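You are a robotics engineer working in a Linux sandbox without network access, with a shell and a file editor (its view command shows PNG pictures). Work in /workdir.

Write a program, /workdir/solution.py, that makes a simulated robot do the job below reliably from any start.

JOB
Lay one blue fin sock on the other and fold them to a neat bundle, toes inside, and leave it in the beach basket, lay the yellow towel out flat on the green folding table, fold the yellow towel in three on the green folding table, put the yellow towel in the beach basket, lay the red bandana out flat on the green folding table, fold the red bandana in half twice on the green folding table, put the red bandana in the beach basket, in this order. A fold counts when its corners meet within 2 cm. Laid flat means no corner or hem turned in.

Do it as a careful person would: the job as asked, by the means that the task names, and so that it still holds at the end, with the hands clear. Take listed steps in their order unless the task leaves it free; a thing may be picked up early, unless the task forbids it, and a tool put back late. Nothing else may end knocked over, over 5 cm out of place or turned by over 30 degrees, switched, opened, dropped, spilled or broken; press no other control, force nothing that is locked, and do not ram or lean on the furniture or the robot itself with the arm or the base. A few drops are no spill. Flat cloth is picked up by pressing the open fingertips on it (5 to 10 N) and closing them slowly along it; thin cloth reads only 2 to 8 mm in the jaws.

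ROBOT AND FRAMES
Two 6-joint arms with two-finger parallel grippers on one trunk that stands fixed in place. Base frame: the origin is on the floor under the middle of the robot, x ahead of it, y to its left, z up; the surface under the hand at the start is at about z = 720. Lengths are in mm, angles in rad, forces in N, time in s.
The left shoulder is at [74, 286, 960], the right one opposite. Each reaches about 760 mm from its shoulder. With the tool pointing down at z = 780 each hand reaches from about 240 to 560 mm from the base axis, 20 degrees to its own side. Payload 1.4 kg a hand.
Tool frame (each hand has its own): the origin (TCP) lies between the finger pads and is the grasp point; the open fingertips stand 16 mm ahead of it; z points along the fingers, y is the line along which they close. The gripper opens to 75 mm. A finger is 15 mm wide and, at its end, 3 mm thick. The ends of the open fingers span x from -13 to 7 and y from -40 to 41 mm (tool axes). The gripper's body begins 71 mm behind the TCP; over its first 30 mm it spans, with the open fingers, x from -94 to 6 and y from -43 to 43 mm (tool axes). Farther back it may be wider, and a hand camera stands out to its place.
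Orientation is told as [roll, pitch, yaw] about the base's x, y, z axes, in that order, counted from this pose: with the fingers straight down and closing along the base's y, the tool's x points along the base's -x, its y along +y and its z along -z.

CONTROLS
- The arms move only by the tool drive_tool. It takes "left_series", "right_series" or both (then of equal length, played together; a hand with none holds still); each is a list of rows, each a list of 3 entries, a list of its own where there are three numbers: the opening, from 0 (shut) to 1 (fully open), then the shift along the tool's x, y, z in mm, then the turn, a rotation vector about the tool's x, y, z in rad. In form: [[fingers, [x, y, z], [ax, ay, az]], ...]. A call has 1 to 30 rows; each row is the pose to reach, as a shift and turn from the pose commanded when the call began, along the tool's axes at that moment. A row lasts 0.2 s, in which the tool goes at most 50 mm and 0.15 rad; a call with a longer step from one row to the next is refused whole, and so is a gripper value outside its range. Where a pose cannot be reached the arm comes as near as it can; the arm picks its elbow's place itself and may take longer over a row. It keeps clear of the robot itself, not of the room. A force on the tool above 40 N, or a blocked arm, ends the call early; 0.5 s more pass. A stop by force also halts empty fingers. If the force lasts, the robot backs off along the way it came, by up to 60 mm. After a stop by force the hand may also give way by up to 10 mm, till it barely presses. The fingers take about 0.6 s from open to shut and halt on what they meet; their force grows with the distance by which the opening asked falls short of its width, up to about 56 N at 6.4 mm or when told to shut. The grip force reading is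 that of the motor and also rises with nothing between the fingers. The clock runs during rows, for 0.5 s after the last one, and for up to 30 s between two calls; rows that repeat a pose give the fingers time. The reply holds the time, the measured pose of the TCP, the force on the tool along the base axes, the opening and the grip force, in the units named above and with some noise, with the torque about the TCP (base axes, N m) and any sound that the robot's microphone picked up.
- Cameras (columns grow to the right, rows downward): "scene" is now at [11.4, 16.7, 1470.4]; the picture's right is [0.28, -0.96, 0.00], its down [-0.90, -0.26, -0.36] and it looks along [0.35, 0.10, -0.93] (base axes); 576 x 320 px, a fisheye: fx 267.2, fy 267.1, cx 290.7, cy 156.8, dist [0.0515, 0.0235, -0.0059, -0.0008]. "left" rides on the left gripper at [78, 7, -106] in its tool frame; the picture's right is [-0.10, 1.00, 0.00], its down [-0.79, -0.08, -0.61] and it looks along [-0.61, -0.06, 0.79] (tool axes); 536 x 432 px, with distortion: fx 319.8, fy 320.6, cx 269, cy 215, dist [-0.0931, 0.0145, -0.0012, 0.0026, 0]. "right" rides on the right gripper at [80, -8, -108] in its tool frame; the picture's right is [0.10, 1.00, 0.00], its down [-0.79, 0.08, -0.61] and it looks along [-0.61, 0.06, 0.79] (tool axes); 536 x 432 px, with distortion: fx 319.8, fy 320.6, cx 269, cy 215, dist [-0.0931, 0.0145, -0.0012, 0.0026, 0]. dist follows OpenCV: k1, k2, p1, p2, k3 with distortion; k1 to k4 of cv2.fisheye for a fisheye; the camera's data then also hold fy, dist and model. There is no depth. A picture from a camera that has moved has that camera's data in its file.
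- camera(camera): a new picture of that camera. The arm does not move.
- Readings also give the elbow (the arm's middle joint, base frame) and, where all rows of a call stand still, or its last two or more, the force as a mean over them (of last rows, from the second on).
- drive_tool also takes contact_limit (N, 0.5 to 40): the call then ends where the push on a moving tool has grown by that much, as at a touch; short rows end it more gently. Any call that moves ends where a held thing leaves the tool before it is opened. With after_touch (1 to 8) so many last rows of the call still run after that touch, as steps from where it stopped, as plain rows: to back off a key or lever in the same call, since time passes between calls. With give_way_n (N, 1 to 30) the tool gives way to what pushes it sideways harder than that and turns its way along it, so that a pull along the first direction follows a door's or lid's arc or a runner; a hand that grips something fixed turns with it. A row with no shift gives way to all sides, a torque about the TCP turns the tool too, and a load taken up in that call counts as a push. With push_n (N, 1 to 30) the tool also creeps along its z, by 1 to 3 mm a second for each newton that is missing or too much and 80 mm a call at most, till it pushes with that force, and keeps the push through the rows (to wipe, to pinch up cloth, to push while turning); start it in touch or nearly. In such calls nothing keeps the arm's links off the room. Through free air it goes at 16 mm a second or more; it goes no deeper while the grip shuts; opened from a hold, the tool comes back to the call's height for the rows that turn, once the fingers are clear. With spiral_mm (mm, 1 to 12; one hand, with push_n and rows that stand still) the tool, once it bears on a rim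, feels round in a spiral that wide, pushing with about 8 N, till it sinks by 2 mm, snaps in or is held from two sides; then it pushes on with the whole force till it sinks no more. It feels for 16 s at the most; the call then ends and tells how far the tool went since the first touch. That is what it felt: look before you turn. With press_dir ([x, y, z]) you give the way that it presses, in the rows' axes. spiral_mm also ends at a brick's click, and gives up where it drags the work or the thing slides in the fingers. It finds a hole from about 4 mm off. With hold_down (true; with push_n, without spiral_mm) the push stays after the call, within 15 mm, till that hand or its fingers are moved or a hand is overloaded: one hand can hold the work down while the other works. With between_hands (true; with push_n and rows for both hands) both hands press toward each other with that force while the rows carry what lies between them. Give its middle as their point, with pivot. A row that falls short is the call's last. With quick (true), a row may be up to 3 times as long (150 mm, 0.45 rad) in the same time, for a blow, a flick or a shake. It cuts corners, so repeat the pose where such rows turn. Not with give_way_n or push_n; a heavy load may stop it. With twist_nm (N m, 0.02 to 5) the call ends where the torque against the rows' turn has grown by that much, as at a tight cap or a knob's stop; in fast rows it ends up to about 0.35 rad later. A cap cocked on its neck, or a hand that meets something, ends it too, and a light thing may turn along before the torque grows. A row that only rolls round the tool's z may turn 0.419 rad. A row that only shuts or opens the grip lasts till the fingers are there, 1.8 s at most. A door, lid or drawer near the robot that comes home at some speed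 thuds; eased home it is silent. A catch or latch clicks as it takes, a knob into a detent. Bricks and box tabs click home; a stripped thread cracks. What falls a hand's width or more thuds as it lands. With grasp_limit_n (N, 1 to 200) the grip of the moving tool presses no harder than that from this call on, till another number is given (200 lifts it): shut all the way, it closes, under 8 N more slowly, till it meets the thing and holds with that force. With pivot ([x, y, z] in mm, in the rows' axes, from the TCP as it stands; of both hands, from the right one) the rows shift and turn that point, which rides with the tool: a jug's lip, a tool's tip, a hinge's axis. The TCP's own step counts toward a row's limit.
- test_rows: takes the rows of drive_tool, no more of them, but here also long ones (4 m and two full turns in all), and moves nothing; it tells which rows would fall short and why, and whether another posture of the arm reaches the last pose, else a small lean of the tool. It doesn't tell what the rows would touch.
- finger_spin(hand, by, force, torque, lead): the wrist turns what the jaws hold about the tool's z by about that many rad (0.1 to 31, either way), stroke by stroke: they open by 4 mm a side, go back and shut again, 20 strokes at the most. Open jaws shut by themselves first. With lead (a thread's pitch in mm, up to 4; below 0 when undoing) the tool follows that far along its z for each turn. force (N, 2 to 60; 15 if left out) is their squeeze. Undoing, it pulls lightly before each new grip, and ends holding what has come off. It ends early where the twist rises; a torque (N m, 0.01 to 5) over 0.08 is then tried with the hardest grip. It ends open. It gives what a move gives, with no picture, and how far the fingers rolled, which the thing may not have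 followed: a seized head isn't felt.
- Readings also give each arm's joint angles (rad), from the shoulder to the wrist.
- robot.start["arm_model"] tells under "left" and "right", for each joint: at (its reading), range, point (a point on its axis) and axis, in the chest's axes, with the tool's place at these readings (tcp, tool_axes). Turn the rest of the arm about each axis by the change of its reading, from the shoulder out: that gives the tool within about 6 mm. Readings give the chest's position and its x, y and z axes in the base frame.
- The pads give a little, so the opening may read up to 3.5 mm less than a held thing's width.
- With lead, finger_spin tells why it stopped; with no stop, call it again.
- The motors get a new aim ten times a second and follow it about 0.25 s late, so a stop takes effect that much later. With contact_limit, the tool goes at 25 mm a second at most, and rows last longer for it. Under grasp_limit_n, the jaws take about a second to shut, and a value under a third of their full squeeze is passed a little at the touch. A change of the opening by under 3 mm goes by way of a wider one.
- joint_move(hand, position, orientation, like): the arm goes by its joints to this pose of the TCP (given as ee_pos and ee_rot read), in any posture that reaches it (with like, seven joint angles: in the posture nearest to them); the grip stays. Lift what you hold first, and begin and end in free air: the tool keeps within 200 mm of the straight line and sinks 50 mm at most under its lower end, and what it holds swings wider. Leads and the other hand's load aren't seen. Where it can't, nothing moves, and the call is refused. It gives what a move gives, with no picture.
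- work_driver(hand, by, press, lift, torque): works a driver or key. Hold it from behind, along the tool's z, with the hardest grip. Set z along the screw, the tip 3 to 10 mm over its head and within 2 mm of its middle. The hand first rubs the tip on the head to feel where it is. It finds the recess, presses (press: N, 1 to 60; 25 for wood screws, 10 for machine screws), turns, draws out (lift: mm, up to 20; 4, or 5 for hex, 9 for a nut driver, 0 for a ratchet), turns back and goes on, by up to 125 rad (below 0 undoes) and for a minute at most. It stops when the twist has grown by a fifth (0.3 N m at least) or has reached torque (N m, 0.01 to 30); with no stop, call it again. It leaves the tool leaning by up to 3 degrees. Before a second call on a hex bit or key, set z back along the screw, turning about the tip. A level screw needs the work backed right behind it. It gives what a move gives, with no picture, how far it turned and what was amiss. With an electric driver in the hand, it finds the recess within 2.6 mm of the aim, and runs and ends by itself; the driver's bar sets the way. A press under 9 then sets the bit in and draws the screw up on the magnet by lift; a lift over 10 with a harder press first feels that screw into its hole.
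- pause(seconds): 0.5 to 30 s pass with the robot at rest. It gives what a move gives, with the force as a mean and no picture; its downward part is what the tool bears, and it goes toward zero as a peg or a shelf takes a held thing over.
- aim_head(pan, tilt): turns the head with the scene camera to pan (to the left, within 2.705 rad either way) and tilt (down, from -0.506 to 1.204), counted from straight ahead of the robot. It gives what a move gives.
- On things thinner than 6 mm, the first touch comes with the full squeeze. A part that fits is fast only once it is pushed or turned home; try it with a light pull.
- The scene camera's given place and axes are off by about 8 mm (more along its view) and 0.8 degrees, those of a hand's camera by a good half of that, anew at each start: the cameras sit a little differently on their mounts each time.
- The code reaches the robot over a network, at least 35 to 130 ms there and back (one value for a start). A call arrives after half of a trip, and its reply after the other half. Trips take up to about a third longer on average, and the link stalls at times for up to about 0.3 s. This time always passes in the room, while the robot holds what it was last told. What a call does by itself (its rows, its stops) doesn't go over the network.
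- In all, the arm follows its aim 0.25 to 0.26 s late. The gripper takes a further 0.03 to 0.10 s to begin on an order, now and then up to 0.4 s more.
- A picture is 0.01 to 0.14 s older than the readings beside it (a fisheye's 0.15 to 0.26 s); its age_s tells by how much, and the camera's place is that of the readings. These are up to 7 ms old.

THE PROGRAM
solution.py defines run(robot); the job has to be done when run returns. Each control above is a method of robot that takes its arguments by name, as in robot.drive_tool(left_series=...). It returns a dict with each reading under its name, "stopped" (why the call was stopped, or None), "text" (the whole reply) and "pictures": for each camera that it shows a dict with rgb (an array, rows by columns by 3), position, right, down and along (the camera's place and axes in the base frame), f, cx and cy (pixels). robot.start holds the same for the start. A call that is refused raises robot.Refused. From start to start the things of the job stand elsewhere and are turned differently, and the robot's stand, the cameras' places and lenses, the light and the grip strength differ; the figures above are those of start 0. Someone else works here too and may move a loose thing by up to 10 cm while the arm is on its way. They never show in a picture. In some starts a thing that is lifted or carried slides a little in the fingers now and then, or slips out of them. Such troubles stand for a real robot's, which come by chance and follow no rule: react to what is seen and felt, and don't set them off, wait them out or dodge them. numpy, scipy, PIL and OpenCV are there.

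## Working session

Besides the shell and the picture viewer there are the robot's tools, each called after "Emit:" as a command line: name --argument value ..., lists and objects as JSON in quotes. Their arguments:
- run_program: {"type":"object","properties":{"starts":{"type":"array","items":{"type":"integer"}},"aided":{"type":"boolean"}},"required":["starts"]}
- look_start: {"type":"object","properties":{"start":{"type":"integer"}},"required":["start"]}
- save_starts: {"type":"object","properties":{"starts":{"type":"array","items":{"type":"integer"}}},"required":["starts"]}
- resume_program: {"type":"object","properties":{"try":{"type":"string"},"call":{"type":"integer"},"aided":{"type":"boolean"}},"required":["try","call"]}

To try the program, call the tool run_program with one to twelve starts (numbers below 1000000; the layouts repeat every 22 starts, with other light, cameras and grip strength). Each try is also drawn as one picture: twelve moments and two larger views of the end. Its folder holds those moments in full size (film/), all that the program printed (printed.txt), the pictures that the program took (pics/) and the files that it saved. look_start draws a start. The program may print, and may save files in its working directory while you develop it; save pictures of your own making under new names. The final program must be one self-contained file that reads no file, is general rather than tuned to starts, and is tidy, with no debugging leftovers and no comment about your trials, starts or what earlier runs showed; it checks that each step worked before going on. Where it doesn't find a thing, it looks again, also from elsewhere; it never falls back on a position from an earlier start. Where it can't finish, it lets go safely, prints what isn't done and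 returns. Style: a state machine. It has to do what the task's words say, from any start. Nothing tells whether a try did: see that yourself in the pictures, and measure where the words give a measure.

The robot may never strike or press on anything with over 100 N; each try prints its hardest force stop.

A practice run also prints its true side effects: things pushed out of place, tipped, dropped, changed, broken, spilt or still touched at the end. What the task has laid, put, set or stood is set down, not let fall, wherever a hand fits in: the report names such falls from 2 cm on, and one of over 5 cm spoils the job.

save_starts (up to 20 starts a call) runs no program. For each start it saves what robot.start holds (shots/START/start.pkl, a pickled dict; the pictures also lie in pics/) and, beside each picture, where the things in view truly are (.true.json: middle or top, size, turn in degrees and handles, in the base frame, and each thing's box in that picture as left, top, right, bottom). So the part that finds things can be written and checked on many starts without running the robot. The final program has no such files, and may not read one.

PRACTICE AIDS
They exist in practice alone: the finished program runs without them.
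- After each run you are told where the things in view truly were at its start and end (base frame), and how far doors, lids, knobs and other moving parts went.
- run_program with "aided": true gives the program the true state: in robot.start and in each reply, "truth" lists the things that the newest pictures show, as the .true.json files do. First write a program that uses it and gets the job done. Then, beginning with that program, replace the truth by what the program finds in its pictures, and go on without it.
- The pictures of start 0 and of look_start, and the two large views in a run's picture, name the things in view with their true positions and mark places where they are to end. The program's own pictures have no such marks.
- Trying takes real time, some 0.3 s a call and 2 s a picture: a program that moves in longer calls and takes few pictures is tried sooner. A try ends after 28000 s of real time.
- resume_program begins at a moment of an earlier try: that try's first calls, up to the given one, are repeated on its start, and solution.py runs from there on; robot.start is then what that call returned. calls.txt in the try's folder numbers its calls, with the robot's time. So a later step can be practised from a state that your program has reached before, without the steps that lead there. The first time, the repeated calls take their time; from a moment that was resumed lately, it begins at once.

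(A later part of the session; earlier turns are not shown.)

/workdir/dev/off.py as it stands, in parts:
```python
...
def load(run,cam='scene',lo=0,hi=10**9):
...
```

```bash
cd /workdir && cat src/f_bench.py src/g_cloth.py
```

```text
# ---------------------------------------------------------------- the table and what the hands do on it

TRAVEL_HEIGHT = 150.0
PINCH_FORCE = 7.0


def run_through(flags, index):
    """The first and last index of the longest run of true flags that comes near index."""
    labels, count = ndimage.label(flags)
    runs = [np.nonzero(labels == i + 1)[0] for i in range(count)]
    runs = [run for run in runs if run[0] - 30 < index < run[-1] + 30 and len(run) > 100]
    if not runs:
        raise Setback("the green table is not in view")
    return max(runs, key=len)[[0, -1]]


def find_table(chart, basket):
    """The table's top, as far as it is seen, up to the basket's outer side."""
    green = chart.mask("green")
    xs, ys = chart.grid[0, :, 0], chart.grid[:, 0, 1]
    near, far = run_through(green[abs(ys) < 400].mean(0) > 0.25, np.searchsorted(xs, 400))
    side = np.sign(basket.centre[1])
    covered = (green | (basket.inside(chart.grid) > -25))[:, near:far].mean(1) > 0.15
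    right, left = run_through(covered & (side * ys < (side * basket.corners()[:, 1]).max()), np.searchsorted(ys, 0))
    low, high = np.array([xs[near], ys[right]]), np.array([xs[far], ys[left]])
    return Rect((low + high) / 2, 0.0, high - low)


def find_basket(chart):
    """The basket's teal rim round its weave, on a chart drawn at the rim's height."""
    r, g, b = cv2.GaussianBlur(chart.image, (0, 0), 1).transpose(2, 0, 1)
    teal = (b - r) / (r + g + b + 0.3) * chart.seen
    rim = cv2.GaussianBlur(np.clip(cv2.morphologyEx(teal, cv2.MORPH_TOPHAT, disc(12 / chart.step)), 0, 0.15),
                           (0, 0), 4 / chart.step) * shrunk(chart.seen, 3)
    weave = shrunk(grown(chart.mask("tan"), 1), 1)
    parts = pieces(grown(shrunk(weave, 20 / chart.step), 20 / chart.step), 45000 / chart.step**2)
    guesses = [Rect.around(chart.grid[part]) for part in parts]
    fits = [fitted_rim(chart, rim, guess) for guess in guesses if guess.size.max() < 600]
    strength, basket = max(fits, key=lambda fit: fit[0], default=(0.0, None))
    note("rim", [round(f[0], 3) for f in fits])  # dbg
    if strength < 0.08:
        raise Setback("the basket is not in view")
    return basket


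def fitted_rim(chart, rim, guess):
    """Moves each side of a guessed rectangle onto the strongest line beside it."""
    best = (-1.0, None)
    shifts = np.arange(-20, 36, 2.0)
    for angle in guess.angle + np.radians(np.arange(-4, 4.1, 0.5)):
        axes = Rect(guess.centre, angle, guess.size).axes
        total, sides = 0.0, np.zeros((2, 2))
        for i, j in itertools.product(range(2), range(2)):
            offsets = (2 * j - 1) * (guess.size[i] / 2 + shifts)
            along = np.linspace(-0.4, 0.4, 60)[:, None] * guess.size[1 - i] * axes[1 - i]
            strength = chart.at(rim, guess.centre + offsets[:, None, None] * axes[i] + along).mean(1)
            total, sides[i, j] = total + strength.max(), offsets[strength.argmax()]
        if total > best[0]:
            best = total, Rect(guess.centre + sides.mean(1) @ axes, angle, sides[:, 1] - sides[:, 0])
    return best


class Bench:
    """The table, the basket, and the basic handgrips."""

    RIM_HEIGHT = 40.0

    def __init__(self, rig):
        self.rig = rig
        self.table = None
        self.basket = None

    @property
    def near(self):
        """The x from which on things lie on the table and in view."""
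        return max(self.table.corners()[0][0], 200.0)

    @property
    def middle(self):
        """The y of the middle of the working space: between the arms, as far as table and basket allow."""
        right, left = self.table.corners()[[0, 2], 1]
        if self.basket.centre[1] < 0:
            right = self.basket.corners()[:, 1].max()
        else:
            left = self.basket.corners()[:, 1].min()
        return float(np.clip(0.0, right + 275, left - 275))

    # -- getting about

    def arc(self, hand, start, goal, count=8):
        """Poses from start to goal, swinging round the arm's base."""
        ends = []
        for pose in (start, goal):
            bearing = outward(hand, pose)
            ends.append([dist(pose[:2], ARM_BASE[hand]), bearing, pose[Z], wrap(pose[YAW] - bearing), *pose[TILT:]])
        return [np.array([*(ARM_BASE[hand] + radius * direction(bearing)), z, bearing + twist, *rest])
                for radius, bearing, z, twist, *rest in np.linspace(*ends, count + 1)[1:]]

    def travel(self, goals, clearance=TRAVEL_HEIGHT):
        """Takes empty hands to these poses, over everything that lies on the table."""
        paths = {}
        for hand, goal in goals.items():
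            start = self.rig.pose(hand)
            if abs(goal - start).max() > 1e-3:
                floor = TABLE_Z + clearance
                high, over = (altered(pose, rise=max(0.0, floor - pose[Z])) for pose in (start, goal))
                paths[hand] = [high] + self.arc(hand, high, over) + [goal]
        orders = [[list(paths)]] + [[[hand] for hand in order] for order in itertools.permutations(paths)]
        for group in max(orders, key=lambda order: min(self.least_gap(paths, order), 12.0)):
            if group:
                self.rig.move({hand: paths[hand] for hand in group}, speed=420.0, turn_rate=1.3, quick=True)

    def least_gap(self, paths, order):
        """How near the arms come to each other if the groups of hands follow their paths in this order."""
        poses, gaps = {hand: self.rig.pose(hand) for hand in HANDS}, [math.inf]
        for group in order:
            for step in zip(*(paths[hand] for hand in group)):
                poses.update(zip(group, step))
                gaps.append(arms_gap(poses))
        return min(gaps)

    def park(self, hands=HANDS, wide=False):
        """Swings the arms out of the head camera's view of the table."""
        bearing = 1.45 if wide else 0.55
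        self.travel({hand: stance(hand, ARM_BASE[hand] + 270 * direction(bearing * SIDE[hand]), 215, gap=50)
                     for hand in hands})
        for hand in hands:
            self.rig.anchor(hand)

    # -- looking

    def overview(self, pan=0.0, height=3.0):
        low, _, high, _ = self.table.corners(margin=30)
        return Chart(self.rig.look_from_head(pan), low, high, 2.0, height)

    def survey(self):
        """Finds the table and the basket."""
        self.park(wide=True)
        views = [self.rig.look_from_head(pan) for pan in (0.6, -0.6, 0.0)][::-1]
        level, at_rim = ([Chart(view, (120, -1150), (1050, 1150), 3.0, height) for view in views]
                         for height in (0.0, self.RIM_HEIGHT))
        for charts in (level, at_rim):
            for other in charts[1:]:
                charts[0].complete_with(other)
        self.basket = find_basket(at_rim[0])
        self.table = find_table(level[0], self.basket)
        note("table", self.table.centre, self.table.size, "basket", self.basket.centre, self.basket.size, self.basket.angle)  # dbg
        show("survey", at_rim[0], [self.basket.corners(), self.table.corners()])  # dbg

    def on_table(self, chart):
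        """The cells of a chart that show the table's top rather than the basket or the floor."""
        rim = self.basket.corners(margin=6)
        lean = 1 + self.RIM_HEIGHT / 700
        shadow = cv2.convexHull(np.vstack([rim, rim * lean]).astype(np.float32))[:, 0]
        return (self.table.inside(chart.grid) > -8) & ~chart.polygon(shadow) & chart.seen

    def close_look(self, hand, xy, radius=150.0, height=3.0):
        return Chart(self.rig.look_from_hand(hand), xy - radius, xy + radius, 1.0, height)

    def viewpoint(self, hand, target, height=200.0, twist=0.0):
        """A pose from which the hand's camera sees the target clear of the fingers."""
        yaw = outward(hand, target) + twist
        for tilt in np.arange(-0.25, 1.0, 0.05):
            camera = tool_axes([0, 0, 0, 0.0, tilt, 0.0, 0]) @ [75.0, 0.0, -123.0]
            back = (height + camera[2]) * math.tan(tilt + 0.36) + camera[0]
            pose = stance(hand, target - back * direction(yaw), height, yaw, tilt, JAW, max_tilt=tilt, min_tilt=tilt)
            if pose is not None:
                return pose
        return None

    def calibrate(self):
        """Matches the hands to the head camera, by the socks' outlines and light touches on the table."""
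        rig = self.rig
        self.park(wide=True)
        rig.mounts["scene"] = np.zeros(6)
        scene = rig.look_from_head()
        chart = Chart(scene, *self.table.corners()[[0, 2]], 2.0, Calibration.LEVEL - TABLE_Z)
        socks = chart.patches("blue", 8000, self.on_table(chart))
        if not socks:
            raise Setback("the socks are not in view")
        calibration = Calibration(scene, socks)
        middle = np.mean([sock.centre for sock in socks], axis=0)
        bare = chart.grid[chart.depth(grown(chart.mask("green"), 2) & self.on_table(chart)) > 60][::7]
        for hand in HANDS:
            arm = rig.arms[hand]
            shots = [(middle, 260, 0.0), (middle, 230, -0.8), (middle, 230, 0.8), (middle - [70, 0], 130, 0.0),
                     (middle + [90, 0], 150, 0.4 * SIDE[hand]), (middle, 190, -0.3 * SIDE[hand]), (middle, 330, 0.0)]
            poses = [self.viewpoint(hand, *shot) for shot in shots]
            for pose in [pose for pose in poses if pose is not None][:5]:
                self.travel({hand: pose}, clearance=130)
                rig.wait(0.5)
                calibration.add_picture(arm, rig.snapshot(hand), "blue")
            for wish, tilt in (((280, 130 * SIDE[hand]), 0.0), ((570, 130 * SIDE[hand]), 0.45)):
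                spots = (stance(hand, xy, 25, tilt=tilt, max_tilt=PINCH_TILT, gap=10)
                         for xy in bare[np.argsort(dist(bare, wish))][:300])
                pose = next((pose for pose in spots if pose is not None), None)
                if pose is not None:
                    self.travel({hand: pose})
                    if self.touch(hand, pose):
                        calibration.add_touch(arm)
            self.park([hand])
        if calibration.solve() > 3.0:
            raise Setback("the cameras do not agree on where the socks lie")
        calibration.apply(rig)

    def touch(self, hand, pose):
        """Lowers the fingertips until the table holds them up."""
        for height in (-5, -12, -19, -26):
            self.rig.move({hand: altered(pose, height=height)}, speed=60)
            level = self.rig.arms[hand].tip()[2]
            if level - (TABLE_Z + height) > 9:
                return True
        return False

    # -- gripping

    def settle(self, goals, speed=120.0, tolerance=2.5):
        """Moves to these poses and takes out the sideways error that the joints' friction leaves."""
        self.rig.move({hand: [altered(goal, rise=25), goal] for hand, goal in goals.items()}, speed)
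        errors = {hand: goal[:2] - self.rig.arms[hand].tip()[:2] for hand, goal in goals.items()}
        return {hand: altered(goal, goal[:2] + np.clip(errors[hand], -8, 8) * (dist(errors[hand], 0) > tolerance))
                for hand, goal in goals.items()}

    def pinch(self, poses, thickness, force=PINCH_FORCE):
        """Presses the open fingertips on the cloth under these poses and closes them slowly along it."""
        rig = self.rig
        poses = self.settle({hand: altered(pose, height=thickness + 14) for hand, pose in poses.items()})
        free = {hand: rig.arms[hand].force[2] for hand in poses}
        poses = {hand: altered(pose, height=thickness - 8) for hand, pose in poses.items()}
        for _ in range(3):
            rig.move(poses, speed=50)
            lack = {hand: force - (rig.arms[hand].force[2] - np.clip(free[hand], -1.5, 1.5)) for hand in poses}
            if max(lack.values()) < 1.5:
                break
            poses = {hand: altered(pose, rise=-np.clip(1.6 * lack[hand], -2, 6)) for hand, pose in poses.items()}
        note("pinch", {h: (rig.arms[h].tip().round(), rig.arms[h].force, round(rig.pose(h)[Z] - TABLE_Z)) for h in poses})  # dbg
        try:
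            rig.play({hand: [altered(rig.pose(hand), gap=share * pose[GAP]) for share in (0.7, 0.4, 0.15, 0.0)]
                      for hand, pose in poses.items()})
        except Setback:
            rig.play({hand: [altered(rig.pose(hand), gap=0.0)] for hand in poses})
        note("  width", {h: rig.arms[h].width for h in poses})  # dbg

    def release(self, hands, gap=30.0, away=None):
        """Opens the hands and lifts them off, after drawing them back by away."""
        paths = {}
        for hand in hands:
            opened = altered(self.rig.pose(hand), gap=min(JAW, self.rig.arms[hand].width + gap))
            back = altered(opened, opened[:2] + (0 if away is None else away[hand]), rise=25)
            paths[hand] = [opened, back, altered(back, rise=50)]
        self.rig.move({hand: path[0] for hand, path in paths.items()}, speed=70)
        self.rig.move({hand: path[1:] for hand, path in paths.items()}, speed=120)
# ---------------------------------------------------------------- towel and bandana: seeing

class Fabric:
    """A kind of cloth: its colour, thickness and rough size, and how far in its outermost white line runs."""

    def __init__(self, name, colour, thickness, sides, inset):
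        self.name, self.colour, self.thickness, self.sides, self.inset = name, colour, thickness, sides, inset


TOWEL = Fabric("towel", "yellow", 5.0, (275.0, 490.0), 40.0)
BANDANA = Fabric("bandana", "red", 2.0, (410.0, 410.0), 17.0)


class Sheet:
    """A cloth as it lies: which parts of its outline are its own hems and corners rather than folds."""

    def __init__(self, patch, fabric):
        self.patch, self.fabric = patch, fabric
        image = patch.chart.image
        self.pale = image.min(-1) / (image.max(-1) + 0.05)
        hems = self.beside_border() if fabric is BANDANA else self.square_to_stripes()
        self.hems = ndimage.uniform_filter1d(hems, 7, mode="wrap")
        self.tree = cKDTree(patch.outline)
        self.corners = [(corner, self.freedom(corner)) for corner in patch.corners()]

    def inside(self, layer, depths):
        """A layer's values at these depths inside each point of the outline."""
        patch = self.patch
        normals = unit(ndimage.gaussian_filter1d(patch.normals, 3, axis=0, mode="wrap"))
        cells = patch.chart.cells(patch.outline[:, None] - normals[:, None] * np.asarray(depths)[:, None])
        return ndimage.map_coordinates(layer, [cells[..., 1], cells[..., 0]], order=1)

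    def beside_border(self):
        pale = self.inside(self.pale, np.arange(5.0, 33.0))
        ridge = (pale[:, 7:-7] - np.maximum(pale[:, :-14], pale[:, 14:])).max(1)
        return np.clip((ndimage.uniform_filter1d(ridge, 7, mode="wrap") - 0.05) / 0.1, 0, 1)

    def square_to_stripes(self):
        patch, step = self.patch, self.patch.chart.step
        rows, cols = np.gradient(cv2.GaussianBlur(self.pale, (0, 0), 2 / step), step)
        slope = (cols + 1j * rows) * shrunk(patch.mask, 9 / step)
        grain = slope**4 / (abs(slope)**2 + 1e-9)
        real, imag, power = (self.inside(cv2.GaussianBlur(np.float32(layer), (0, 0), 22 / step), [25.0])[:, 0]
                             for layer in (grain.real, grain.imag, abs(grain)))
        normals = unit(ndimage.gaussian_filter1d(patch.normals, 4, axis=0, mode="wrap")) @ [1, 1j]
        agreement = ((real + 1j * imag) / normals**4).real / (power + 1e-5)
        return np.clip((agreement - 0.35) / 0.4, 0, 1)

    def freedom(self, corner):
        """How sure it is that this is one of the cloth's own corners, lying free."""
        index = self.tree.query(corner.point)[1]
        legs = [self.hems[(index + way * np.arange(10, 26)) % len(self.hems)].mean() for way in (1, -1)]
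        return float(corner.squareness()**0.4 * (0.1 + 0.9 * min(legs))**0.7 * (0.2 + 0.8 * max(legs)))

    def holds(self):
        """The places where the cloth might be picked up, as (index on the outline, worth, corner or None)."""
        patch = self.patch
        found = [(self.tree.query(corner.point)[1], 0.15 + freedom, corner) for corner, freedom in self.corners]
        bend = (np.roll(patch.normals, 8, 0) * np.roll(patch.normals, -8, 0)).sum(1)
        for i in range(0, len(patch.outline), 8):
            if patch.real[i] and bend[i] > 0.75 and all(dist(c.point, patch.outline[i]) > 30 for c, _ in self.corners):
                found.append((i, 0.1 + 0.35 * self.hems[i], None))
        return found

    def spot(self, hold):
        index, _, corner = hold
        if corner is not None:
            return Spot(corner.point, corner.inward, 24.0, 40.0, slack=0.55, pointed=True)
        inward = -self.patch.normals.take(range(index - 5, index + 6), 0, mode="wrap").mean(0)
        return Spot(self.patch.outline[index], inward, 21.0, 56.0, slack=0.55)

    def hem_between(self, first, second):
        """How sure it is that one and the same hem runs between two places of the outline."""
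        ring, count = self.patch.outline, len(self.hems)
        if (second - first) % count > count / 2:
            first, second = second, first
        run = np.arange(first, first + (second - first) % count + 1) % count
        detour = len(run) * Patch.SPACING / dist(ring[first], ring[second])
        return self.hems[run[8:-8]].mean()**2 * np.clip((1.16 - detour) / 0.1, 0, 1)

    def pairs(self):
        """The pairs of holds from which the cloth would hang most open, best first, with their promise."""
        ring, side = self.patch.outline, max(self.fabric.sides)
        ranked = []
        for a, b in itertools.combinations(self.holds(), 2):
            span = dist(ring[a[0]], ring[b[0]])
            if span > 150:
                reach = min(span / side, 1.0) if span < 1.1 * side or self.fabric is TOWEL else 0.3
                if a[2] and b[2] and abs(span / min(self.fabric.sides) - 1) < 0.06:
                    reach = 1.0
                ranked.append((a[1] * b[1] * reach * (1 + 2 * self.hem_between(a[0], b[0])), a, b))
        return sorted(ranked, key=lambda pair: -pair[0])

    def flat(self):
        """Whether the cloth lies as a full rectangle with all four corners free."""
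        box = Rect.around(self.patch.outline)
        free = [corner for corner, freedom in self.corners if freedom > 0.6]
        return (len(free) == 4 and self.patch.area > 0.93 * box.size.prod()
                and self.patch.area > 0.85 * math.prod(self.fabric.sides))
```

```bash
cd /workdir && cat src/h_socks.py src/i_spread.py dev/common.py dev/exp3.py dev/debug.py
```

```text
# ---------------------------------------------------------------- socks

class Sock:
    """A flat sock, or a stacked pair: two straight limbs that meet at the heel."""

    def __init__(self, patch):
        self.patch = patch
        cells = patch.chart.grid[patch.mask]
        axis = np.linalg.eigh(np.cov(cells.T))[1][:, 1]
        run = (cells - patch.centre) @ axis
        limbs = []
        for share in (run / run.max(), run / run.min()):
            way = axis * np.sign(share @ run)
            limb = cells[share > 0.1]
            for _ in range(3):
                back = (limb @ way).max() - limb @ way
                inner, outer = limb[(back > 90) & (back < 135)].mean(0), limb[(back > 15) & (back < 60)].mean(0)
                way = unit(outer - inner)
            back = (limb @ way).max() - limb @ way
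            limbs.append(((back < 22).sum(), outer + way * ((limb - outer) @ way).max(), way))
        (_, self.toe, self.foot), (_, self.cuff, self.leg) = sorted(limbs, key=lambda limb: limb[0])
        self.ankle = cells[abs(run) < 12].mean(0)
        self.length = dist(self.toe, self.ankle) + dist(self.cuff, self.ankle)
# ---------------------------------------------------------------- towel and bandana: handling

HANG_HEIGHT = 620.0
TOWARD_ROBOT = np.array([-1.0, 0.0])


def trailing(length, run):
    """(way gone, height) of a hand that lays a hanging cloth so that its end trails behind and does not tuck under."""
    lead = min(150.0, 0.35 * run)
    return [(0.0, length + 20), (0.3 * lead, length - 15), (lead, length - 0.5 * lead),
            ((lead + run) / 2, 0.42 * (length - 0.5 * lead)), (run - 25, 22.0), (run, 6.0)]


class Handler:
    """Lays out and folds one cloth."""

    def __init__(self, bench, fabric):
        self.bench, self.rig, self.fabric = bench, bench.rig, fabric

    def look(self):
        bench = self.bench
        bench.park()
        chart = bench.overview()
        patches = chart.patches(self.fabric.colour, 3000, bench.on_table(chart))
        if not patches:
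            raise Setback(f"the {self.fabric.name} is not in view")
        sheet = Sheet(patches[0], self.fabric)
        show(self.fabric.name, chart, [], [sheet.patch.outline[sheet.hems > 0.5][::4] + 8 * sheet.patch.normals[sheet.hems > 0.5][::4], [c.point for c, f in sheet.corners if f > 0.5]], self.fabric.colour)  # dbg
        return sheet

    def closer(self, hand, spot):
        """The spot as the hand's own camera sees it."""
        chart = self.bench.close_look(hand, spot.point)
        patches = chart.patches(self.fabric.colour, 600)
        seen = [corner.point for patch in patches for corner in patch.corners()
                if spot.pointed and corner.inward @ spot.inward > 0.7 and dist(corner.point, spot.point) < 25]
        seen = seen or [point for patch in patches for point in patch.outline[patch.real]]
        if not seen or dist(seen, spot.point).min() > 30:
            raise Setback(f"the {self.fabric.name} is not where it was seen")
        note("closer", hand, spot.point, seen[dist(seen, spot.point).argmin()] - spot.point, level=2)  # dbg
        spot = copy.copy(spot)
        spot.point = seen[dist(seen, spot.point).argmin()]
        show("close", chart, [], [spot.point], self.fabric.colour)  # dbg
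        return spot

    def take(self, grips, lift=60.0):
        """Pinches the spots and lifts them a little."""
        bench, rig = self.bench, self.rig
        bench.travel({hand: altered(grip.pose, height=75, gap=70) for hand, grip in grips.items()})
        poses = {hand: altered(grip.pose, self.closer(hand, grip.spot).centre()) for hand, grip in grips.items()}
        empty = list(grips)
        for wider in (0.0, 16.0):
            bench.pinch({hand: altered(poses[hand], poses[hand][:2] + 0.2 * wider * grips[hand].spot.inward,
                                       gap=poses[hand][GAP] + wider) for hand in empty}, self.fabric.thickness)
            note("PINCH", self.fabric.name, wider, [(grips[h].spot.pointed, round(wrap(heading(perp(grips[h].spot.inward)) - poses[h][YAW], math.pi), 2), round(poses[h][TILT], 2), rig.arms[h].width, nearest(self.fabric.colour, rig.arms[h].tip())) for h in empty])  # dbg
            empty = [hand for hand in empty if rig.arms[hand].width < EMPTY]
            if not empty:
                break
        else:
            raise Setback(f"the pinch missed the {self.fabric.name}")
        if lift:
            rig.move({hand: altered(pose, height=lift, gap=0) for hand, pose in poses.items()}, speed=110)
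            self.check_held(grips)

    def check_held(self, hands):
        if min(self.rig.arms[hand].width for hand in hands) < EMPTY:
            raise Setback(f"the {self.fabric.name} slipped out of the fingers")

    def both(self, steps, **pace):
        """Takes both hands through a list of wishes."""
        self.rig.move(clear_path(steps, {hand: self.rig.pose(hand) for hand in HANDS}), **pace)

    # -- laying out

    def hanging_length(self, hands):
        """How far the cloth reaches down from the hands."""
        x, y, z = np.mean([self.rig.arms[hand].tip() for hand in hands], axis=0)
        view = self.rig.look_from_head()
        ys, zs = np.meshgrid(y + np.arange(-260, 260, 4.0), np.arange(z, TABLE_Z, -4.0))
        where = view.pixels(np.stack([np.full_like(ys, x), ys, zs], -1)).astype(np.float32)
        cloth = shrunk(coloured(cv2.remap(view.image, where, None, cv2.INTER_LINEAR), self.fabric.colour), 1)
        parts = pieces(grown(cloth, 4), 300)
        if not parts:
            raise Setback(f"the {self.fabric.name} does not hang from the hands")
        return z - zs[parts[0] & cloth].min() + 4

    def trail(self, grip):
        """Hangs the cloth from one hand and draws it out across the middle of the table."""
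        rig, hand, middle = self.rig, grip.hand, self.bench.middle
        self.take({hand: grip})
        held = rig.pose(hand)
        rig.move({hand: [poise(hand, [max(held[X], 300), held[Y]], 260, held[YAW]),
                         poise(hand, (480, middle), HANG_HEIGHT)]})
        length = self.hanging_length([hand])
        start, end = np.array([500, middle - 210 * SIDE[hand]]), np.array([330, middle + 250 * SIDE[hand]])
        note("length", length, lowest(self.fabric.colour, rig), level=2)  # dbg
        path = [poise(hand, start + along * unit(end - start), height)
                for along, height in trailing(length, dist(start, end))]
        rig.move({hand: path[0]})
        rig.move({hand: path[1:]}, speed=170)
        self.bench.release([hand])

    def laying_end(self, way, length):
        """Where the hands end when they lay a cloth of this length going this way."""
        if way[0] < -0.5:
            return np.array([np.clip(540 - length, self.bench.near + 32, 285), self.bench.middle])
        return np.array([400.0, self.bench.middle + way[1] * min(length / 2, 230)])

    def laying_way(self, left, right):
        """The way to draw the cloth: toward the robot, but sideways for a towel held by a short side."""
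        line = left.point - right.point
        if self.fabric is TOWEL and left.pointed and right.pointed and abs(dist(line, 0) / TOWEL.sides[0] - 1) < 0.15:
            return np.array([0.0, math.copysign(1.0, line[0])])
        return TOWARD_ROBOT

    def laying_finish(self, left, right):
        way = self.laying_way(left, right)
        swing = wrap(heading(-perp(way)) - heading(left.point - right.point))
        if abs(swing) > 1.8:
            return []
        finish = []
        for hand, spot in zip(HANDS, (left, right)):
            out = -SIDE[hand] * perp(way)
            end = self.laying_end(way, 450) + out * dist(left.point, right.point) / 2
            finish.append((end, swing + wrap(heading(-way - spot.pointed * out) - heading(spot.inward) - swing)))
        return finish

    def spread(self, grips):
        """Hangs the cloth taut between both hands and trails it onto the table."""
        rig, bench = self.rig, self.bench
        way = self.laying_way(*(grips[hand].spot for hand in HANDS))

        def abreast(centre, height, span):
            return {hand: (centre - SIDE[hand] * perp(way) * span / 2, height, grip.pose[YAW] + grip.turn, np.zeros(2))
                    for hand, grip in grips.items()}

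        left, right = (grips[hand].pose[:2] for hand in HANDS)
        centre, span, swing = (left + right) / 2, dist(left, right), wrap(heading(-perp(way)) - heading(left - right))
        aloft = np.array([470.0, bench.middle])
        hoist = [{hand: (centre + share * (aloft - centre) + turned(grip.pose[:2] - centre, share * swing) * (1 - 25 / span),
                         height, grip.pose[YAW] + share * grip.turn, (1 - share) * lean_of(grip.pose))
                  for hand, grip in grips.items()}
                 for share, height in ((0.0, 130), (0.25, 270), (0.5, 370), (0.75, 460), (1.0, 530))]
        path = clear_path(hoist, {hand: grip.pose for hand, grip in grips.items()})
        self.take(grips)
        rig.move(path, turn_rate=0.7)
        for asked in np.arange(span, 1.15 * math.hypot(*self.fabric.sides), 20):
            self.both([abreast(aloft, 530, asked)])
            self.check_held(HANDS)
            span = dist(*(arm.tip() for arm in rig.arms.values()))
            if asked - span > 13:
                break
        length = self.hanging_length(HANDS)
        note("taut", asked, span, [(rig.arms[h].width, nearest(self.fabric.colour, rig.arms[h].tip())) for h in HANDS], "length", length, way)  # dbg
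        end, run = self.laying_end(way, length), min(length + 80, 490)
        steps = [abreast(end - (run - along) * way, height, span - 3) for along, height in trailing(length, run)]
        self.both(steps[:1])
        self.both(steps[1:], speed=170)
        note("laid", [rig.pose(h)[[0, 1, 3, 4, 5]] for h in HANDS], [round(g.pose[YAW] + g.turn, 2) for g in grips.values()], level=2)  # dbg
        bench.release(HANDS)

    def improve(self, sheet):
        """Picks the cloth up by its most promising holds and lays it out anew."""
        for promise, a, b in sheet.pairs()[:40]:
            if promise < 0.1:
                break
            for grips in two_hand_grips(sheet.spot(a), sheet.spot(b), self.laying_finish):
                note("pair", promise, a[1], b[1], [np.r_[g.pose[:2].round(), g.pose[3:5], g.turn] for g in grips.values()])  # dbg
                return self.spread(grips)
        for hold in sorted(sheet.holds(), key=lambda hold: -hold[1] - 0.2 * (hold[2] is not None)):
            grip = one_hand_grip(sheet.spot(hold))
            if grip:
                note("single", hold[1], grip.hand, grip.pose[[0, 1, 3, 4]])  # dbg
                return self.trail(grip)
        raise Setback(f"the {self.fabric.name} lies out of reach")

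    # -- folding

    def plan_fold(self, spots, targets):
        """Grips and a path that turn two corners over onto their targets."""
        across = unit(spots[1].point - spots[0].point)
        ends = {}
        for spot, target, toward in zip(spots, targets, (across, -across)):
            turn = 2 * wrap(heading(toward) - heading(spot.inward))
            ends[spot] = target + spot.depth * turned(spot.inward, turn), turn
        for grips in itertools.islice(two_hand_grips(*spots, lambda *pair: [ends[spot] for spot in pair]), 12):
            steps = []
            for share, rise in ((0.06, 0.07), (0.22, 0.21), (0.38, 0.35), (0.5, 0.39), (0.62, 0.35), (0.78, 0.2), (0.92, 0.07), (1.0, 0.0)):
                wishes = {}
                for hand, grip in grips.items():
                    stroke = ends[grip.spot][0] - grip.pose[:2]
                    wishes[hand] = (grip.pose[:2] + share * stroke, 4 + 2 * self.fabric.thickness + rise * dist(stroke, 0),
                                    grip.pose[YAW] + share * grip.turn, (1 - share) * lean_of(grip.pose))
                steps.append(wishes)
            try:
                return grips, clear_path(steps, {hand: grip.pose for hand, grip in grips.items()})
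            except Setback:
                continue
        return None

    def fold(self, choices):
        """Makes the handiest of these folds, each given as (two spots, their two targets)."""
        plans = [plan for plan in (self.plan_fold(*choice) for choice in choices) if plan]
        if not plans:
            raise Setback(f"the {self.fabric.name} lies awkwardly for folding")
        grips, path = min(plans, key=lambda plan: sum(grip.cost for grip in plan[0].values()))
        note("fold", [np.r_[g.pose[:2].round(), g.pose[3:5], g.turn] for g in grips.values()], [path[h][-1][[0, 1, 3, 4, 5]] for h in HANDS])  # dbg
        self.take(grips, lift=0.0)
        self.rig.move(path, speed=130)
        note("arrived", [(self.rig.arms[h].tip() - path[h][-1][:3]).round() for h in HANDS], [self.rig.arms[h].width for h in HANDS])  # dbg
        self.check_held(HANDS)
        self.bench.release(HANDS)
import debug, traceback, pickle
START=int(os.getcwd().split('start')[-1].split('_')[0]) if 'start' in os.getcwd() else -1
def corners(name): return np.array(debug.truth(name)[0]['own_corners'])
def snap(b,name,pan=0.0):
    c=b.overview(pan); show(name,c,[],[np.array(t['own_corners']) for k in('yellow','red','blue') for t in debug.truth(k) or []]); return c
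def setup(robot):
    b=Bench(Rig(robot)); f=f'/workdir/dev/cache/{START}.pkl'
    if os.path.exists(f):
        b.rig.mounts,E,b.table,b.basket=pickle.load(open(f,'rb')); b.table=Rect(*b.table); b.basket=Rect(*b.basket)
        for h,a in b.rig.arms.items(): a.errors=E[h]; a.resync()
        b.park()
    else:
        b.survey(); b.calibrate(); b.survey()
        pickle.dump((b.rig.mounts,{h:a.errors for h,a in b.rig.arms.items()},*[(r.centre,r.angle,r.size) for r in (b.table,b.basket)]),open(f,'wb'))
    return b
def toss(b,xy,to=None,h=None,z=0):
    to=b.basket.centre-[70,0] if to is None else to
    h=h or ('right' if b.basket.centre[1]<0 else 'left'); p=stance(h,xy,z,gap=60); b.travel({h:altered(p,height=60)}); b.rig.move({h:altered(p,height=z-6)},speed=120); b.rig.play({h:[altered(p,height=z-6,gap=0)]})
    q=stance(h,to,250); b.rig.move({h:[altered(p,height=250,gap=0),q,stance(h,to,60)]},speed=240); b.rig.move({h:altered(b.rig.pose(h),gap=60)})
def run(robot):
    robot=debug.Proxy(robot)
    try: experiment(robot)
    except Exception: note(traceback.format_exc()[-600:].replace('\n',' | ').replace('  ','').replace('^','').replace('~',''))
    note('real',debug.time.time()-debug.S['t0'])
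def letgo(b):
    rig=b.rig
    hs=[h for h in HANDS if rig.pose(h)[GAP]<1]
    if hs:
        if max(rig.pose(h)[2] for h in hs)>760: rig.move({h:poise(h,[np.clip(rig.pose(h)[0]-0.4*(rig.pose(h)[2]-720),260,520),rig.pose(h)[1]],25,rig.pose(h)[3]) for h in hs})
        b.release(hs)
def quad(s):
    return [min((c for c,f in s.corners),key=lambda c:dist(c.point,p)) for p in Rect.around(s.patch.outline).corners()]
def choice(Q,i,j,share,depth=24.,gap=40.):
    o={0:1,1:0,2:3,3:2} if {i,j} in({0,3},{1,2}) else {0:3,3:0,1:2,2:1}
    return [Spot(Q[k].point,Q[k].inward,depth,gap,0.3,True) for k in (i,j)],[Q[k].point+share*(Q[o[k]].point-Q[k].point) for k in(i,j)]
def report(sp,tag):
    fab=sp.fabric; s=sp.look(); C=corners(fab.colour); R=Rect.around(s.patch.outline)
    note(tag,'open',debug.truth(fab.colour)[0]['lies_open'],'flat',s.flat(),[round(f,2) for c,f in s.corners],dist(C,np.roll(C,1,0)).round(),R.size.round(),s.patch.area/R.size.prod(),*([C] if s.flat() or 'FOLD' in tag else []))
    return s
def experiment(robot):
    b=setup(robot); rig=b.rig; snap(b,'s')
    fab=TOWEL if START in(11,10,12,18) else BANDANA
    for t in debug.truth('blue'): toss(b,np.array(t['centre'][:2])-[0,15])
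    if fab is BANDANA: toss(b,np.array(debug.truth('yellow')[0]['centre'][:2]),np.array([280,b.table.corners()[2][1]-90]),'left',10)
    else: toss(b,0.5*(np.array(debug.truth('red')[0]['centre'][:2])+corners('red')[1,:2])-[20,0],np.array([620,b.table.corners()[2][1]-110]),'left',5)
    sp=Handler(b,fab)
    for it in range(9):
        try:
            s=report(sp,'LOOK')
            if s.flat() or it==8: break
            sp.improve(s)
        except Setback as e:
            note('SETBACK',e); letgo(b)
    if not s.flat(): return
    Q=quad(s)
    if fab is TOWEL:
        sp.fold([choice(Q,2,3,2/3-0.02)]); Q=quad(report(sp,'FOLD1')); sp.fold([choice(Q,0,1,0.99)]); report(sp,'FOLD2')
    else:
        sp.fold([choice(Q,1,2,1)]); Q=quad(report(sp,'FOLD1')); sp.fold([choice(Q,0,1,1,24,50),choice(Q,2,3,1,24,50)]); report(sp,'FOLD2')
"""development aids: log file, annotated pictures, robot proxy"""
import os, time, pickle, numpy as np, cv2
np.set_printoptions(suppress=True, precision=2, linewidth=220)
S = dict(n=0, t=0.0, truth={}, k=0, live=False, t0=time.time(), log=[], quiet=False)
def note(*a, level=1):
    line = '[%d %.0fs] ' % (S['n'], S['t']) + ' '.join(('%.2f' % x) if isinstance(x, (float, np.floating)) else str(x).replace('\n', '') for x in a)
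    if not S['live']:
        if level < 2 and not S['quiet']: print(line)
        return
    open('full.txt', 'a').write(line + '\n')
    if level < 2: open('log.txt', 'a').write(line + '\n')
COL = [(255, 0, 255), (255, 255, 0), (0, 140, 255), (255, 255, 255), (0, 0, 0), (0, 255, 0)]
def draw(chart, lines=(), points=(), size=None, text=''):
    im = (chart.image * 130).clip(0, 255).astype('u1')[..., ::-1].copy()
    im[~chart.seen] = im[~chart.seen] // 2 + np.array([50, 0, 50], 'u1')
    k = chart.step if size is None else size / max(im.shape[:2])
    im = cv2.resize(im, None, fx=k, fy=k, interpolation=cv2.INTER_LINEAR)
    P = lambda p: np.round((chart.cells(np.asarray(p, float)[..., :2]) + 0.5) * k - 0.5).astype(np.int32)
    for i, l in enumerate(lines):
        if l is not None and len(l): cv2.polylines(im, [P(l)], True, COL[i % 6], 1)
    for i, p in enumerate(points):
        if p is not None and len(p):
            for q in np.atleast_2d(p): cv2.circle(im, tuple(int(v) for v in P(q)), 3, COL[i % 6], -1)
    im = np.ascontiguousarray(im.transpose(1, 0, 2)[::-1, ::-1])
    cv2.putText(im, text, (3, 16), 0, 0.55, (255, 255, 255), 1, cv2.LINE_AA)
    return im
def own(name):
    t = truth(name)
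    return np.array(t[0]['own_corners']) if t else np.zeros((0, 3))
def nearest(name, p):
    c = own(name)
    if not len(c): return None
    d = np.linalg.norm(c - p, axis=1); return '#%d:%.0f' % (d.argmin(), d.min())
def lowest(name, rig):
    c = own(name)
    return round(max(a.tip()[2] for a in rig.arms.values()) - c[:, 2].min()) if len(c) else None
def show(name, chart, lines=(), points=(), colour=None):
    points = list(points) + [None] * (2 - len(points)) + [own(colour)]
    if not S['live']:
        S['last'] = draw(chart, lines, points, text=name); return
    os.makedirs('dbg', exist_ok=True); S['k'] += 1
    cv2.imwrite('dbg/%03d_%04d_%s.jpg' % (S['k'], S['n'], name.replace(' ', '_')), draw(chart, lines, points, text='%d %s' % (S['n'], name)))
def truth(name):
    return S['truth'].get(name)
class Proxy:
    def __init__(self, robot, n=0):
        self.r = robot; self.start = robot.start; self.Refused = robot.Refused; S['live'] = True; S['n'] = n; self.last = robot.start
        self.eat(robot.start)
    def eat(self, r):
        if 'time' in r: S['t'] = r['time']; self.last = r
        T = {}
        for t in r.get('truth', []) or []:
            if 'own_corners' in t: T.setdefault(t['name'].split()[0], []).append(t)
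        S['truth'].update(T)
    def __getattr__(self, name):
        def f(**kw):
            r = getattr(self.r, name)(**kw); S['n'] += 1; self.eat(r)
            if r.get('stopped'): note('STOPPED', r['stopped'])
            if name == 'camera':
                os.makedirs('meta', exist_ok=True)
                c = kw['camera']
                pickle.dump(dict(camera=c, picture=r['pictures'][c], truth=r.get('truth'),
                                 reply={k: v for k, v in self.last.items() if k not in ('pictures', 'text', 'truth')}), open('meta/%04d.pkl' % S['n'], 'wb'))
            else:
                extra = [l for l in r['text'].split('\n') if not l.startswith(('left_', 'right_', 'chest', 'head', 'time', 'stop', 'left joints allow', 'right joints allow'))]
                if extra: note('TEXT', extra)
            return r
        return f
```

```bash
cd /workdir && ls runs | tail -30 && ls shots | head -30 && python3 -c "
import json,glob
f=glob.glob('shots/11/**/*scene*.true.json',recursive=True)[0]
print(json.dumps(json.load(open(f))))" && cat tmp/t1.py && cat src/d_calib.py && cat dev/off.py dev/lg dev/sheet.py dev/build.py
```

```text
002_start1
004_start11
005_start10
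005_start11
005_start12
005_start6
006_start11
006_start12
006_start14
006_start6
007_start10
007_start11
007_start14
007_start20
007_start4
007_start6
008_start10
008_start11
008_start14
008_start20
008_start4
008_start6
009_start20
010_start20
011_start10
011_start11
0
1
10
11
12
13
14
15
16
17
18
19
2
20
21
22
23
3
4
5
6
7
8
9
{"time_s": 0.0, "things": [{"name": "beach basket", "top": [400.0, -450.0, 724.0], "size": [282.0, 392.0], "yaw": -90.0}, {"name": "blue fin sock", "centre": [380.0, 26.0, 723.0], "corners": [[222.0, 80.0, 725.0], [566.0, -33.0, 723.0], [556.0, 42.0, 726.0], [234.0, 137.0, 725.0]], "top_z": 730.0, "own_corners": [[229.0, 134.0, 726.0], [343.0, -50.0, 722.0], [566.0, -33.0, 723.0], [556.0, 42.0, 726.0]], "lies_open": 1.0, "neck": [359.0, 47.0, 722.0], "box": [227, 169, 297, 271]}, {"name": "blue fin sock", "centre": [375.0, -151.0, 723.0], "corners": [[234.0, -61.0, 725.0], [541.0, -253.0, 723.0], [549.0, -178.0, 726.0], [259.0, -8.0, 725.0]], "top_z": 730.0, "own_corners": [[254.0, -9.0, 726.0], [320.0, -215.0, 722.0], [541.0, -253.0, 723.0], [549.0, -178.0, 726.0]], "lies_open": 1.0, "neck": [359.0, -125.0, 722.0], "box": [281, 196, 354, 263]}, {"name": "yellow towel", "centre": [371.0, 385.0, 742.0], "corners": [[301.0, 485.0, 736.0], [285.0, 282.0, 735.0], [465.0, 343.0, 727.0], [440.0, 493.0, 735.0]], "top_z": 785.0, "own_corners": [[331.0, 431.0, 723.0], [430.0, 495.0, 723.0], [468.0, 427.0, 732.0], [237.0, 355.0, 723.0]], "lies_open": 0.26, "box": [119, 188, 189, 266]}, {"name": "green folding table", "top": [500.0, -40.0, 720.0], "size": [1180.0, 680.0], "yaw": -90.0}, {"name": "red bandana", "centre": [637.0, 309.0, 747.0], "corners": [[554.0, 353.0, 725.0], [589.0, 158.0, 728.0], [740.0, 295.0, 729.0], [660.0, 460.0, 725.0]], "top_z": 808.0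, "own_corners": [[650.0, 316.0, 721.0], [589.0, 158.0, 728.0], [738.0, 309.0, 721.0], [660.0, 460.0, 725.0]], "lies_open": 0.17, "box": [169, 132, 230, 172]}]}
import sys; sys.path.insert(0,'/workdir/dev')
from off import *
import time
class K: pass
def Q(x0,x1,y0,y1):
    o=[]
    for p in ((x0,y0),(x1,y0),(x1,y1),(x0,y1)):
        k=K(); k.point=np.array(p,float); k.inward=unit(np.sign(np.array([x0+x1,y0+y1])/2-p)); o.append(k)
    return o
exec(open('dev/exp3.py').read())
b=Bench(None); H=Handler(b,BANDANA)
for q,i,j,sh in ((Q(215,625,-205,205),1,2,1),(Q(225,635,-135,275),1,2,1),(Q(215,420,-205,205),2,3,1),(Q(215,420,-135,275),2,3,1),(Q(215,420,-135,275),0,1,1),(Q(262,537,-245,245),2,3,.66),(Q(262,537,-175,315),2,3,.66),(Q(262,537,-245,82),0,1,1)):
    t=time.time(); p=H.plan_fold(*choice(q,i,j,sh)); print(round(time.time()-t,2),p and [(g.pose[[0,1,3,4]],p[1][h][3][3:6],p[1][h][-1][3:6]) for h,g in p[0].items()])
# ---------------------------------------------------------------- calibration

class Calibration:
    """Finds the joint offsets and camera mounts that make all pictures and touches agree."""

    ARM_SPREAD = np.array([12.0, 20.0, 30.0, 60.0, 30.0, 45.0, 12.0, 6.0, 8.0])
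    HAND_SPREAD = np.array([3.5, 3.5, 6.0, 7.0, 7.0, 7.0])
    SCENE_SPREAD = np.array([7.0, 7.0, 12.0, 11.0, 11.0, 11.0])
    LEVEL = TABLE_Z + 4.0

    def __init__(self, scene, patches):
        self.scene = scene
        points = np.vstack([patch.outline[patch.real] for patch in patches])
        self.normals = np.vstack([patch.normals[patch.real] for patch in patches])
        self.marks = scene.pixels(self.lifted(points))
        self.low, self.high = points.min(0) - 70, points.max(0) + 70
        self.sightings, self.fingertips, self.touches = [], [], []
        self.spread = np.r_[self.SCENE_SPREAD, np.tile(np.r_[self.ARM_SPREAD, self.HAND_SPREAD], 2), 2.0]
        self.values = np.zeros(len(self.spread))

    def lifted(self, points):
        return np.column_stack([points, np.full(len(points), self.LEVEL)])

    @staticmethod
    def share(values, hand):
        """One arm's errors and its camera's mount."""
        part = values[6 + 15 * HANDS.index(hand):][:15]
        return part[:9], part[9:]

    def add_picture(self, arm, view, colour):
        chain, axes = arm_frames(arm.hand, arm.joints)
        view.hidden = gripper_mask(view, chain[4], axes, arm.width)
        patches = Chart(view, self.low, self.high, 1.0, self.LEVEL - TABLE_Z).patches(colour, 1500)
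        if sum(patch.real.sum() for patch in patches) > 80:
            points = np.vstack([patch.outline[patch.real] for patch in patches])[::3]
            normals = np.vstack([patch.normals[patch.real] for patch in patches])[::3]
            self.sightings.append((arm.hand, arm.joints, view, view.pixels(self.lifted(points)), normals))
        dark = grown(shrunk(coloured(cv2.blur(view.image, (3, 3)), "dark"), 1), 2)
        for side in (-1, 1):
            tip = chain[4] + axes @ [6.5, side * (arm.width / 2 + 1.8), 16.0]
            u, v = np.round(view.pixels(tip)).astype(int)
            parts = [part for part in pieces(dark[v - 32:v + 48, u - 32:u + 32], 120) if part[-1].any()]
            if parts:
                rows, cols = np.nonzero(parts[0])
                pixel = np.array([cols[rows <= rows.min() + 3].mean() + u - 32, rows.min() + v - 32])
                self.fingertips.append((arm.hand, view, tip, pixel))

    def add_touch(self, arm):
        self.touches.append((arm.hand, arm.joints))

    def seen_by_hands(self, values):
        return [hand_view(view, hand, joints, *self.share(values, hand)).on_plane(pixels, self.LEVEL)
                for hand, joints, view, pixels, _ in self.sightings]

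    def misfits(self, values, pairs):
        """Outline, fingertip, touch and prior misfits, each in units of its spread."""
        marks = self.scene.remounted(values[:6]).on_plane(self.marks, self.LEVEL)
        marks = marks + values[-1] * self.normals
        outline = [((points - marks[index]) * self.normals[index]).sum(1) * weight
                   for points, (index, weight) in zip(self.seen_by_hands(values), pairs)]
        tips = np.ravel([view.remounted(self.share(values, hand)[1]).pixels(tip) - pixel
                         for hand, view, tip, pixel in self.fingertips]) / 2.5
        heights, drifts = [], []
        for hand, joints in self.touches:
            tcp, axes = true_frame(hand, joints, self.share(values, hand)[0])
            heights.append(((tcp + axes @ [7.0, 0, 16.0])[2] - TABLE_Z) / 0.8)
        for hand in HANDS:
            joints = np.array([0.0, 0.7, 1.6, 0.84, 0.0, 0.0])
            errors = self.share(values, hand)[0]
            drifts.append((true_frame(hand, joints, errors)[0] - arm_frames(hand, joints)[0][4]) / 3.5)
        return np.concatenate([*outline, tips / (1 + tips**2 / 4)**0.25, heights, *drifts, values / self.spread])

    def solve(self):
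        """Fits the values and returns how far the outlines typically still lie apart, in mm."""
        apart = []
        for tolerance in (40, 40, 30, 20, 12, 8, 5, 4, 3, 3):
            marks = self.scene.remounted(self.values[:6]).on_plane(self.marks, self.LEVEL)
            marks = marks + self.values[-1] * self.normals
            tree = cKDTree(np.hstack([marks, 1.5 * tolerance * self.normals]))
            pairs, apart = [], []
            for points, sighting in zip(self.seen_by_hands(self.values), self.sightings):
                gaps, index = tree.query(np.hstack([points, 1.5 * tolerance * sighting[4]]))
                pairs.append((index, 2.0 / math.sqrt(len(points)) / (1 + (gaps / (1.5 * tolerance))**2)))
                apart.append(np.median(abs(((points - marks[index]) * self.normals[index]).sum(1))))
            misfit = self.misfits(self.values, pairs)
            slopes = np.array([self.misfits(self.values + 0.05 * step, pairs) - misfit
                               for step in np.eye(len(self.values))]).T / 0.05
            self.values = self.values - np.linalg.lstsq(slopes, misfit, rcond=None)[0]
        note("calib", np.round(apart, 1), len(self.fingertips), np.round(self.values))  # dbg
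        return float(np.median(apart)) if apart else math.inf

    def apply(self, rig):
        rig.mounts["scene"] = self.values[:6]
        for hand, arm in rig.arms.items():
            arm.errors, rig.mounts[hand] = self.share(self.values, hand)
            sent = arm.sent
            arm.resync(arm.pose[GAP])
            arm.sent = sent
"""offline access to the pictures of a run"""
import sys,glob,pickle,os,numpy as np,cv2
sys.path.insert(0,'/workdir/dev')
import debug
from prog import *
def load(run,cam='scene',lo=0,hi=10**9):
    st=int(run.rstrip('/').split('start')[-1].split('_')[0])
    f=run+'/calib.pkl' if os.path.exists(run+'/calib.pkl') else f'/workdir/dev/cache/{st}.pkl'
    mounts,E,table,basket=pickle.load(open(f,'rb'))
    b=Bench(None); b.table=Rect(*table); b.basket=Rect(*basket)
    for f in sorted(glob.glob(run+'/meta/*.pkl')):
        n=int(f[-8:-4])
        if not lo<=n<=hi: continue
        m=pickle.load(open(f,'rb'))
        if m['camera'] not in cam: continue
        if 'rgb' not in m['picture']:
            k=sorted(glob.glob(run+'/meta/*.pkl')).index(f)
            pics=sorted([p for p in glob.glob(run+'/pics/*.png') if not os.path.basename(p).startswith('000')],key=lambda p:int(os.path.basename(p).split('_')[0]))
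            pics=pics[len(pics)-len(glob.glob(run+'/meta/*.pkl')):]
            m['picture']['rgb']=cv2.imread(pics[k])[...,::-1]
        v=View(m['picture']); v.balance(np.array([90.,132,112])); c=m['camera']
        if c=='scene': v=v.remounted(mounts['scene'])
        else:
            a=Arm(c,m['reply']); a.errors=E[c]; v=hand_view(v,c,a.joints,a.errors,mounts[c]); v.hidden=gripper_mask(v,*a.frame(),a.width)
        T={}
        for t in m['truth'] or []:
            if 'own_corners' in t: T.setdefault(t['name'].split()[0],[]).append(t)
        yield n,v,b,T
def chart(v,b,step=2.0,height=3.0):
    low,_,high,_=b.table.corners(margin=30); return Chart(v,low,high,step,height)
def sheet(ims,cols,w=None):
    if w: ims=[cv2.resize(i,(w,int(i.shape[0]*w/i.shape[1])),interpolation=cv2.INTER_AREA) for i in ims]
    H=max(i.shape[0] for i in ims); W=max(i.shape[1] for i in ims)
    ims=[np.pad(i,((0,H-i.shape[0]),(0,W-i.shape[1]),(0,0))) for i in ims]
    while len(ims)%cols: ims.append(ims[0]*0)
    cv2.imwrite('/workdir/tmp/a.png',np.vstack([np.hstack(ims[i:i+cols]) for i in range(0,len(ims),cols)]))
#!/bin/sh
sed -E 's/array\(//g; s/np\.float64\(//g; s/\.([], ])/\1/g; s/ +/ /g; s/\[ /[/g; s/[(),'"'"']//g' "$@" | cut -c1-${W:-260}
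"""sheet.py width cols files... -> tmp/a.png"""
import sys,cv2,numpy as np,os
w=int(sys.argv[1]); n=int(sys.argv[2]); ims=[]
for f in sys.argv[3:]:
    im=cv2.imread(f); k=w/im.shape[1]; ims.append((cv2.resize(im,(w,int(im.shape[0]*k)),interpolation=cv2.INTER_AREA if k<1 else cv2.INTER_CUBIC),f))
H=int(np.median([i.shape[0] for i,f in ims])); out=[]
for im,f in ims:
    if im.shape[0]>H: im=cv2.resize(im,(int(w*H/im.shape[0]),H),interpolation=cv2.INTER_AREA)
    o=np.zeros((H,w,3),'u1'); o[:im.shape[0],:im.shape[1]]=im
    t=f.split('start')[-1].split('/')[0]+' '+os.path.basename(f)[:-4]
    cv2.putText(o,t,(3,H-5),0,0.42,(0,0,0),3,cv2.LINE_AA); cv2.putText(o,t,(3,H-5),0,0.42,(255,255,255),1,cv2.LINE_AA); out.append(o)
while len(out)%n: out.append(out[0]*0)
cv2.imwrite('/workdir/tmp/a.png',np.vstack([np.hstack(out[i:i+n]) for i in range(0,len(out),n)]))
"""build.py [exp file] -> solution.py with debugging (and dev/prog.py);  build.py final -> clean solution.py"""
import sys, glob, re
src = '\n\n'.join(open(f).read().rstrip('\n') + '\n' for f in sorted(glob.glob('/workdir/src/*.py')))
open('/workdir/dev/prog.py', 'w').write(src)
if len(sys.argv) > 1:
    if sys.argv[1] == 'final':
        out = ''.join(l for l in src.splitlines(True) if not l.rstrip().endswith('# dbg'))
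    else:
        out = "import os\nos.environ['OMP_NUM_THREADS']=os.environ['OPENBLAS_NUM_THREADS']='1'\nimport sys; sys.path.insert(0,'/workdir/dev')\n" + src + '\n\n' + open('/workdir/dev/common.py').read() + open(sys.argv[1]).read()
    compile(out, 'solution.py', 'exec'); open('/workdir/solution.py', 'w').write(out)
```

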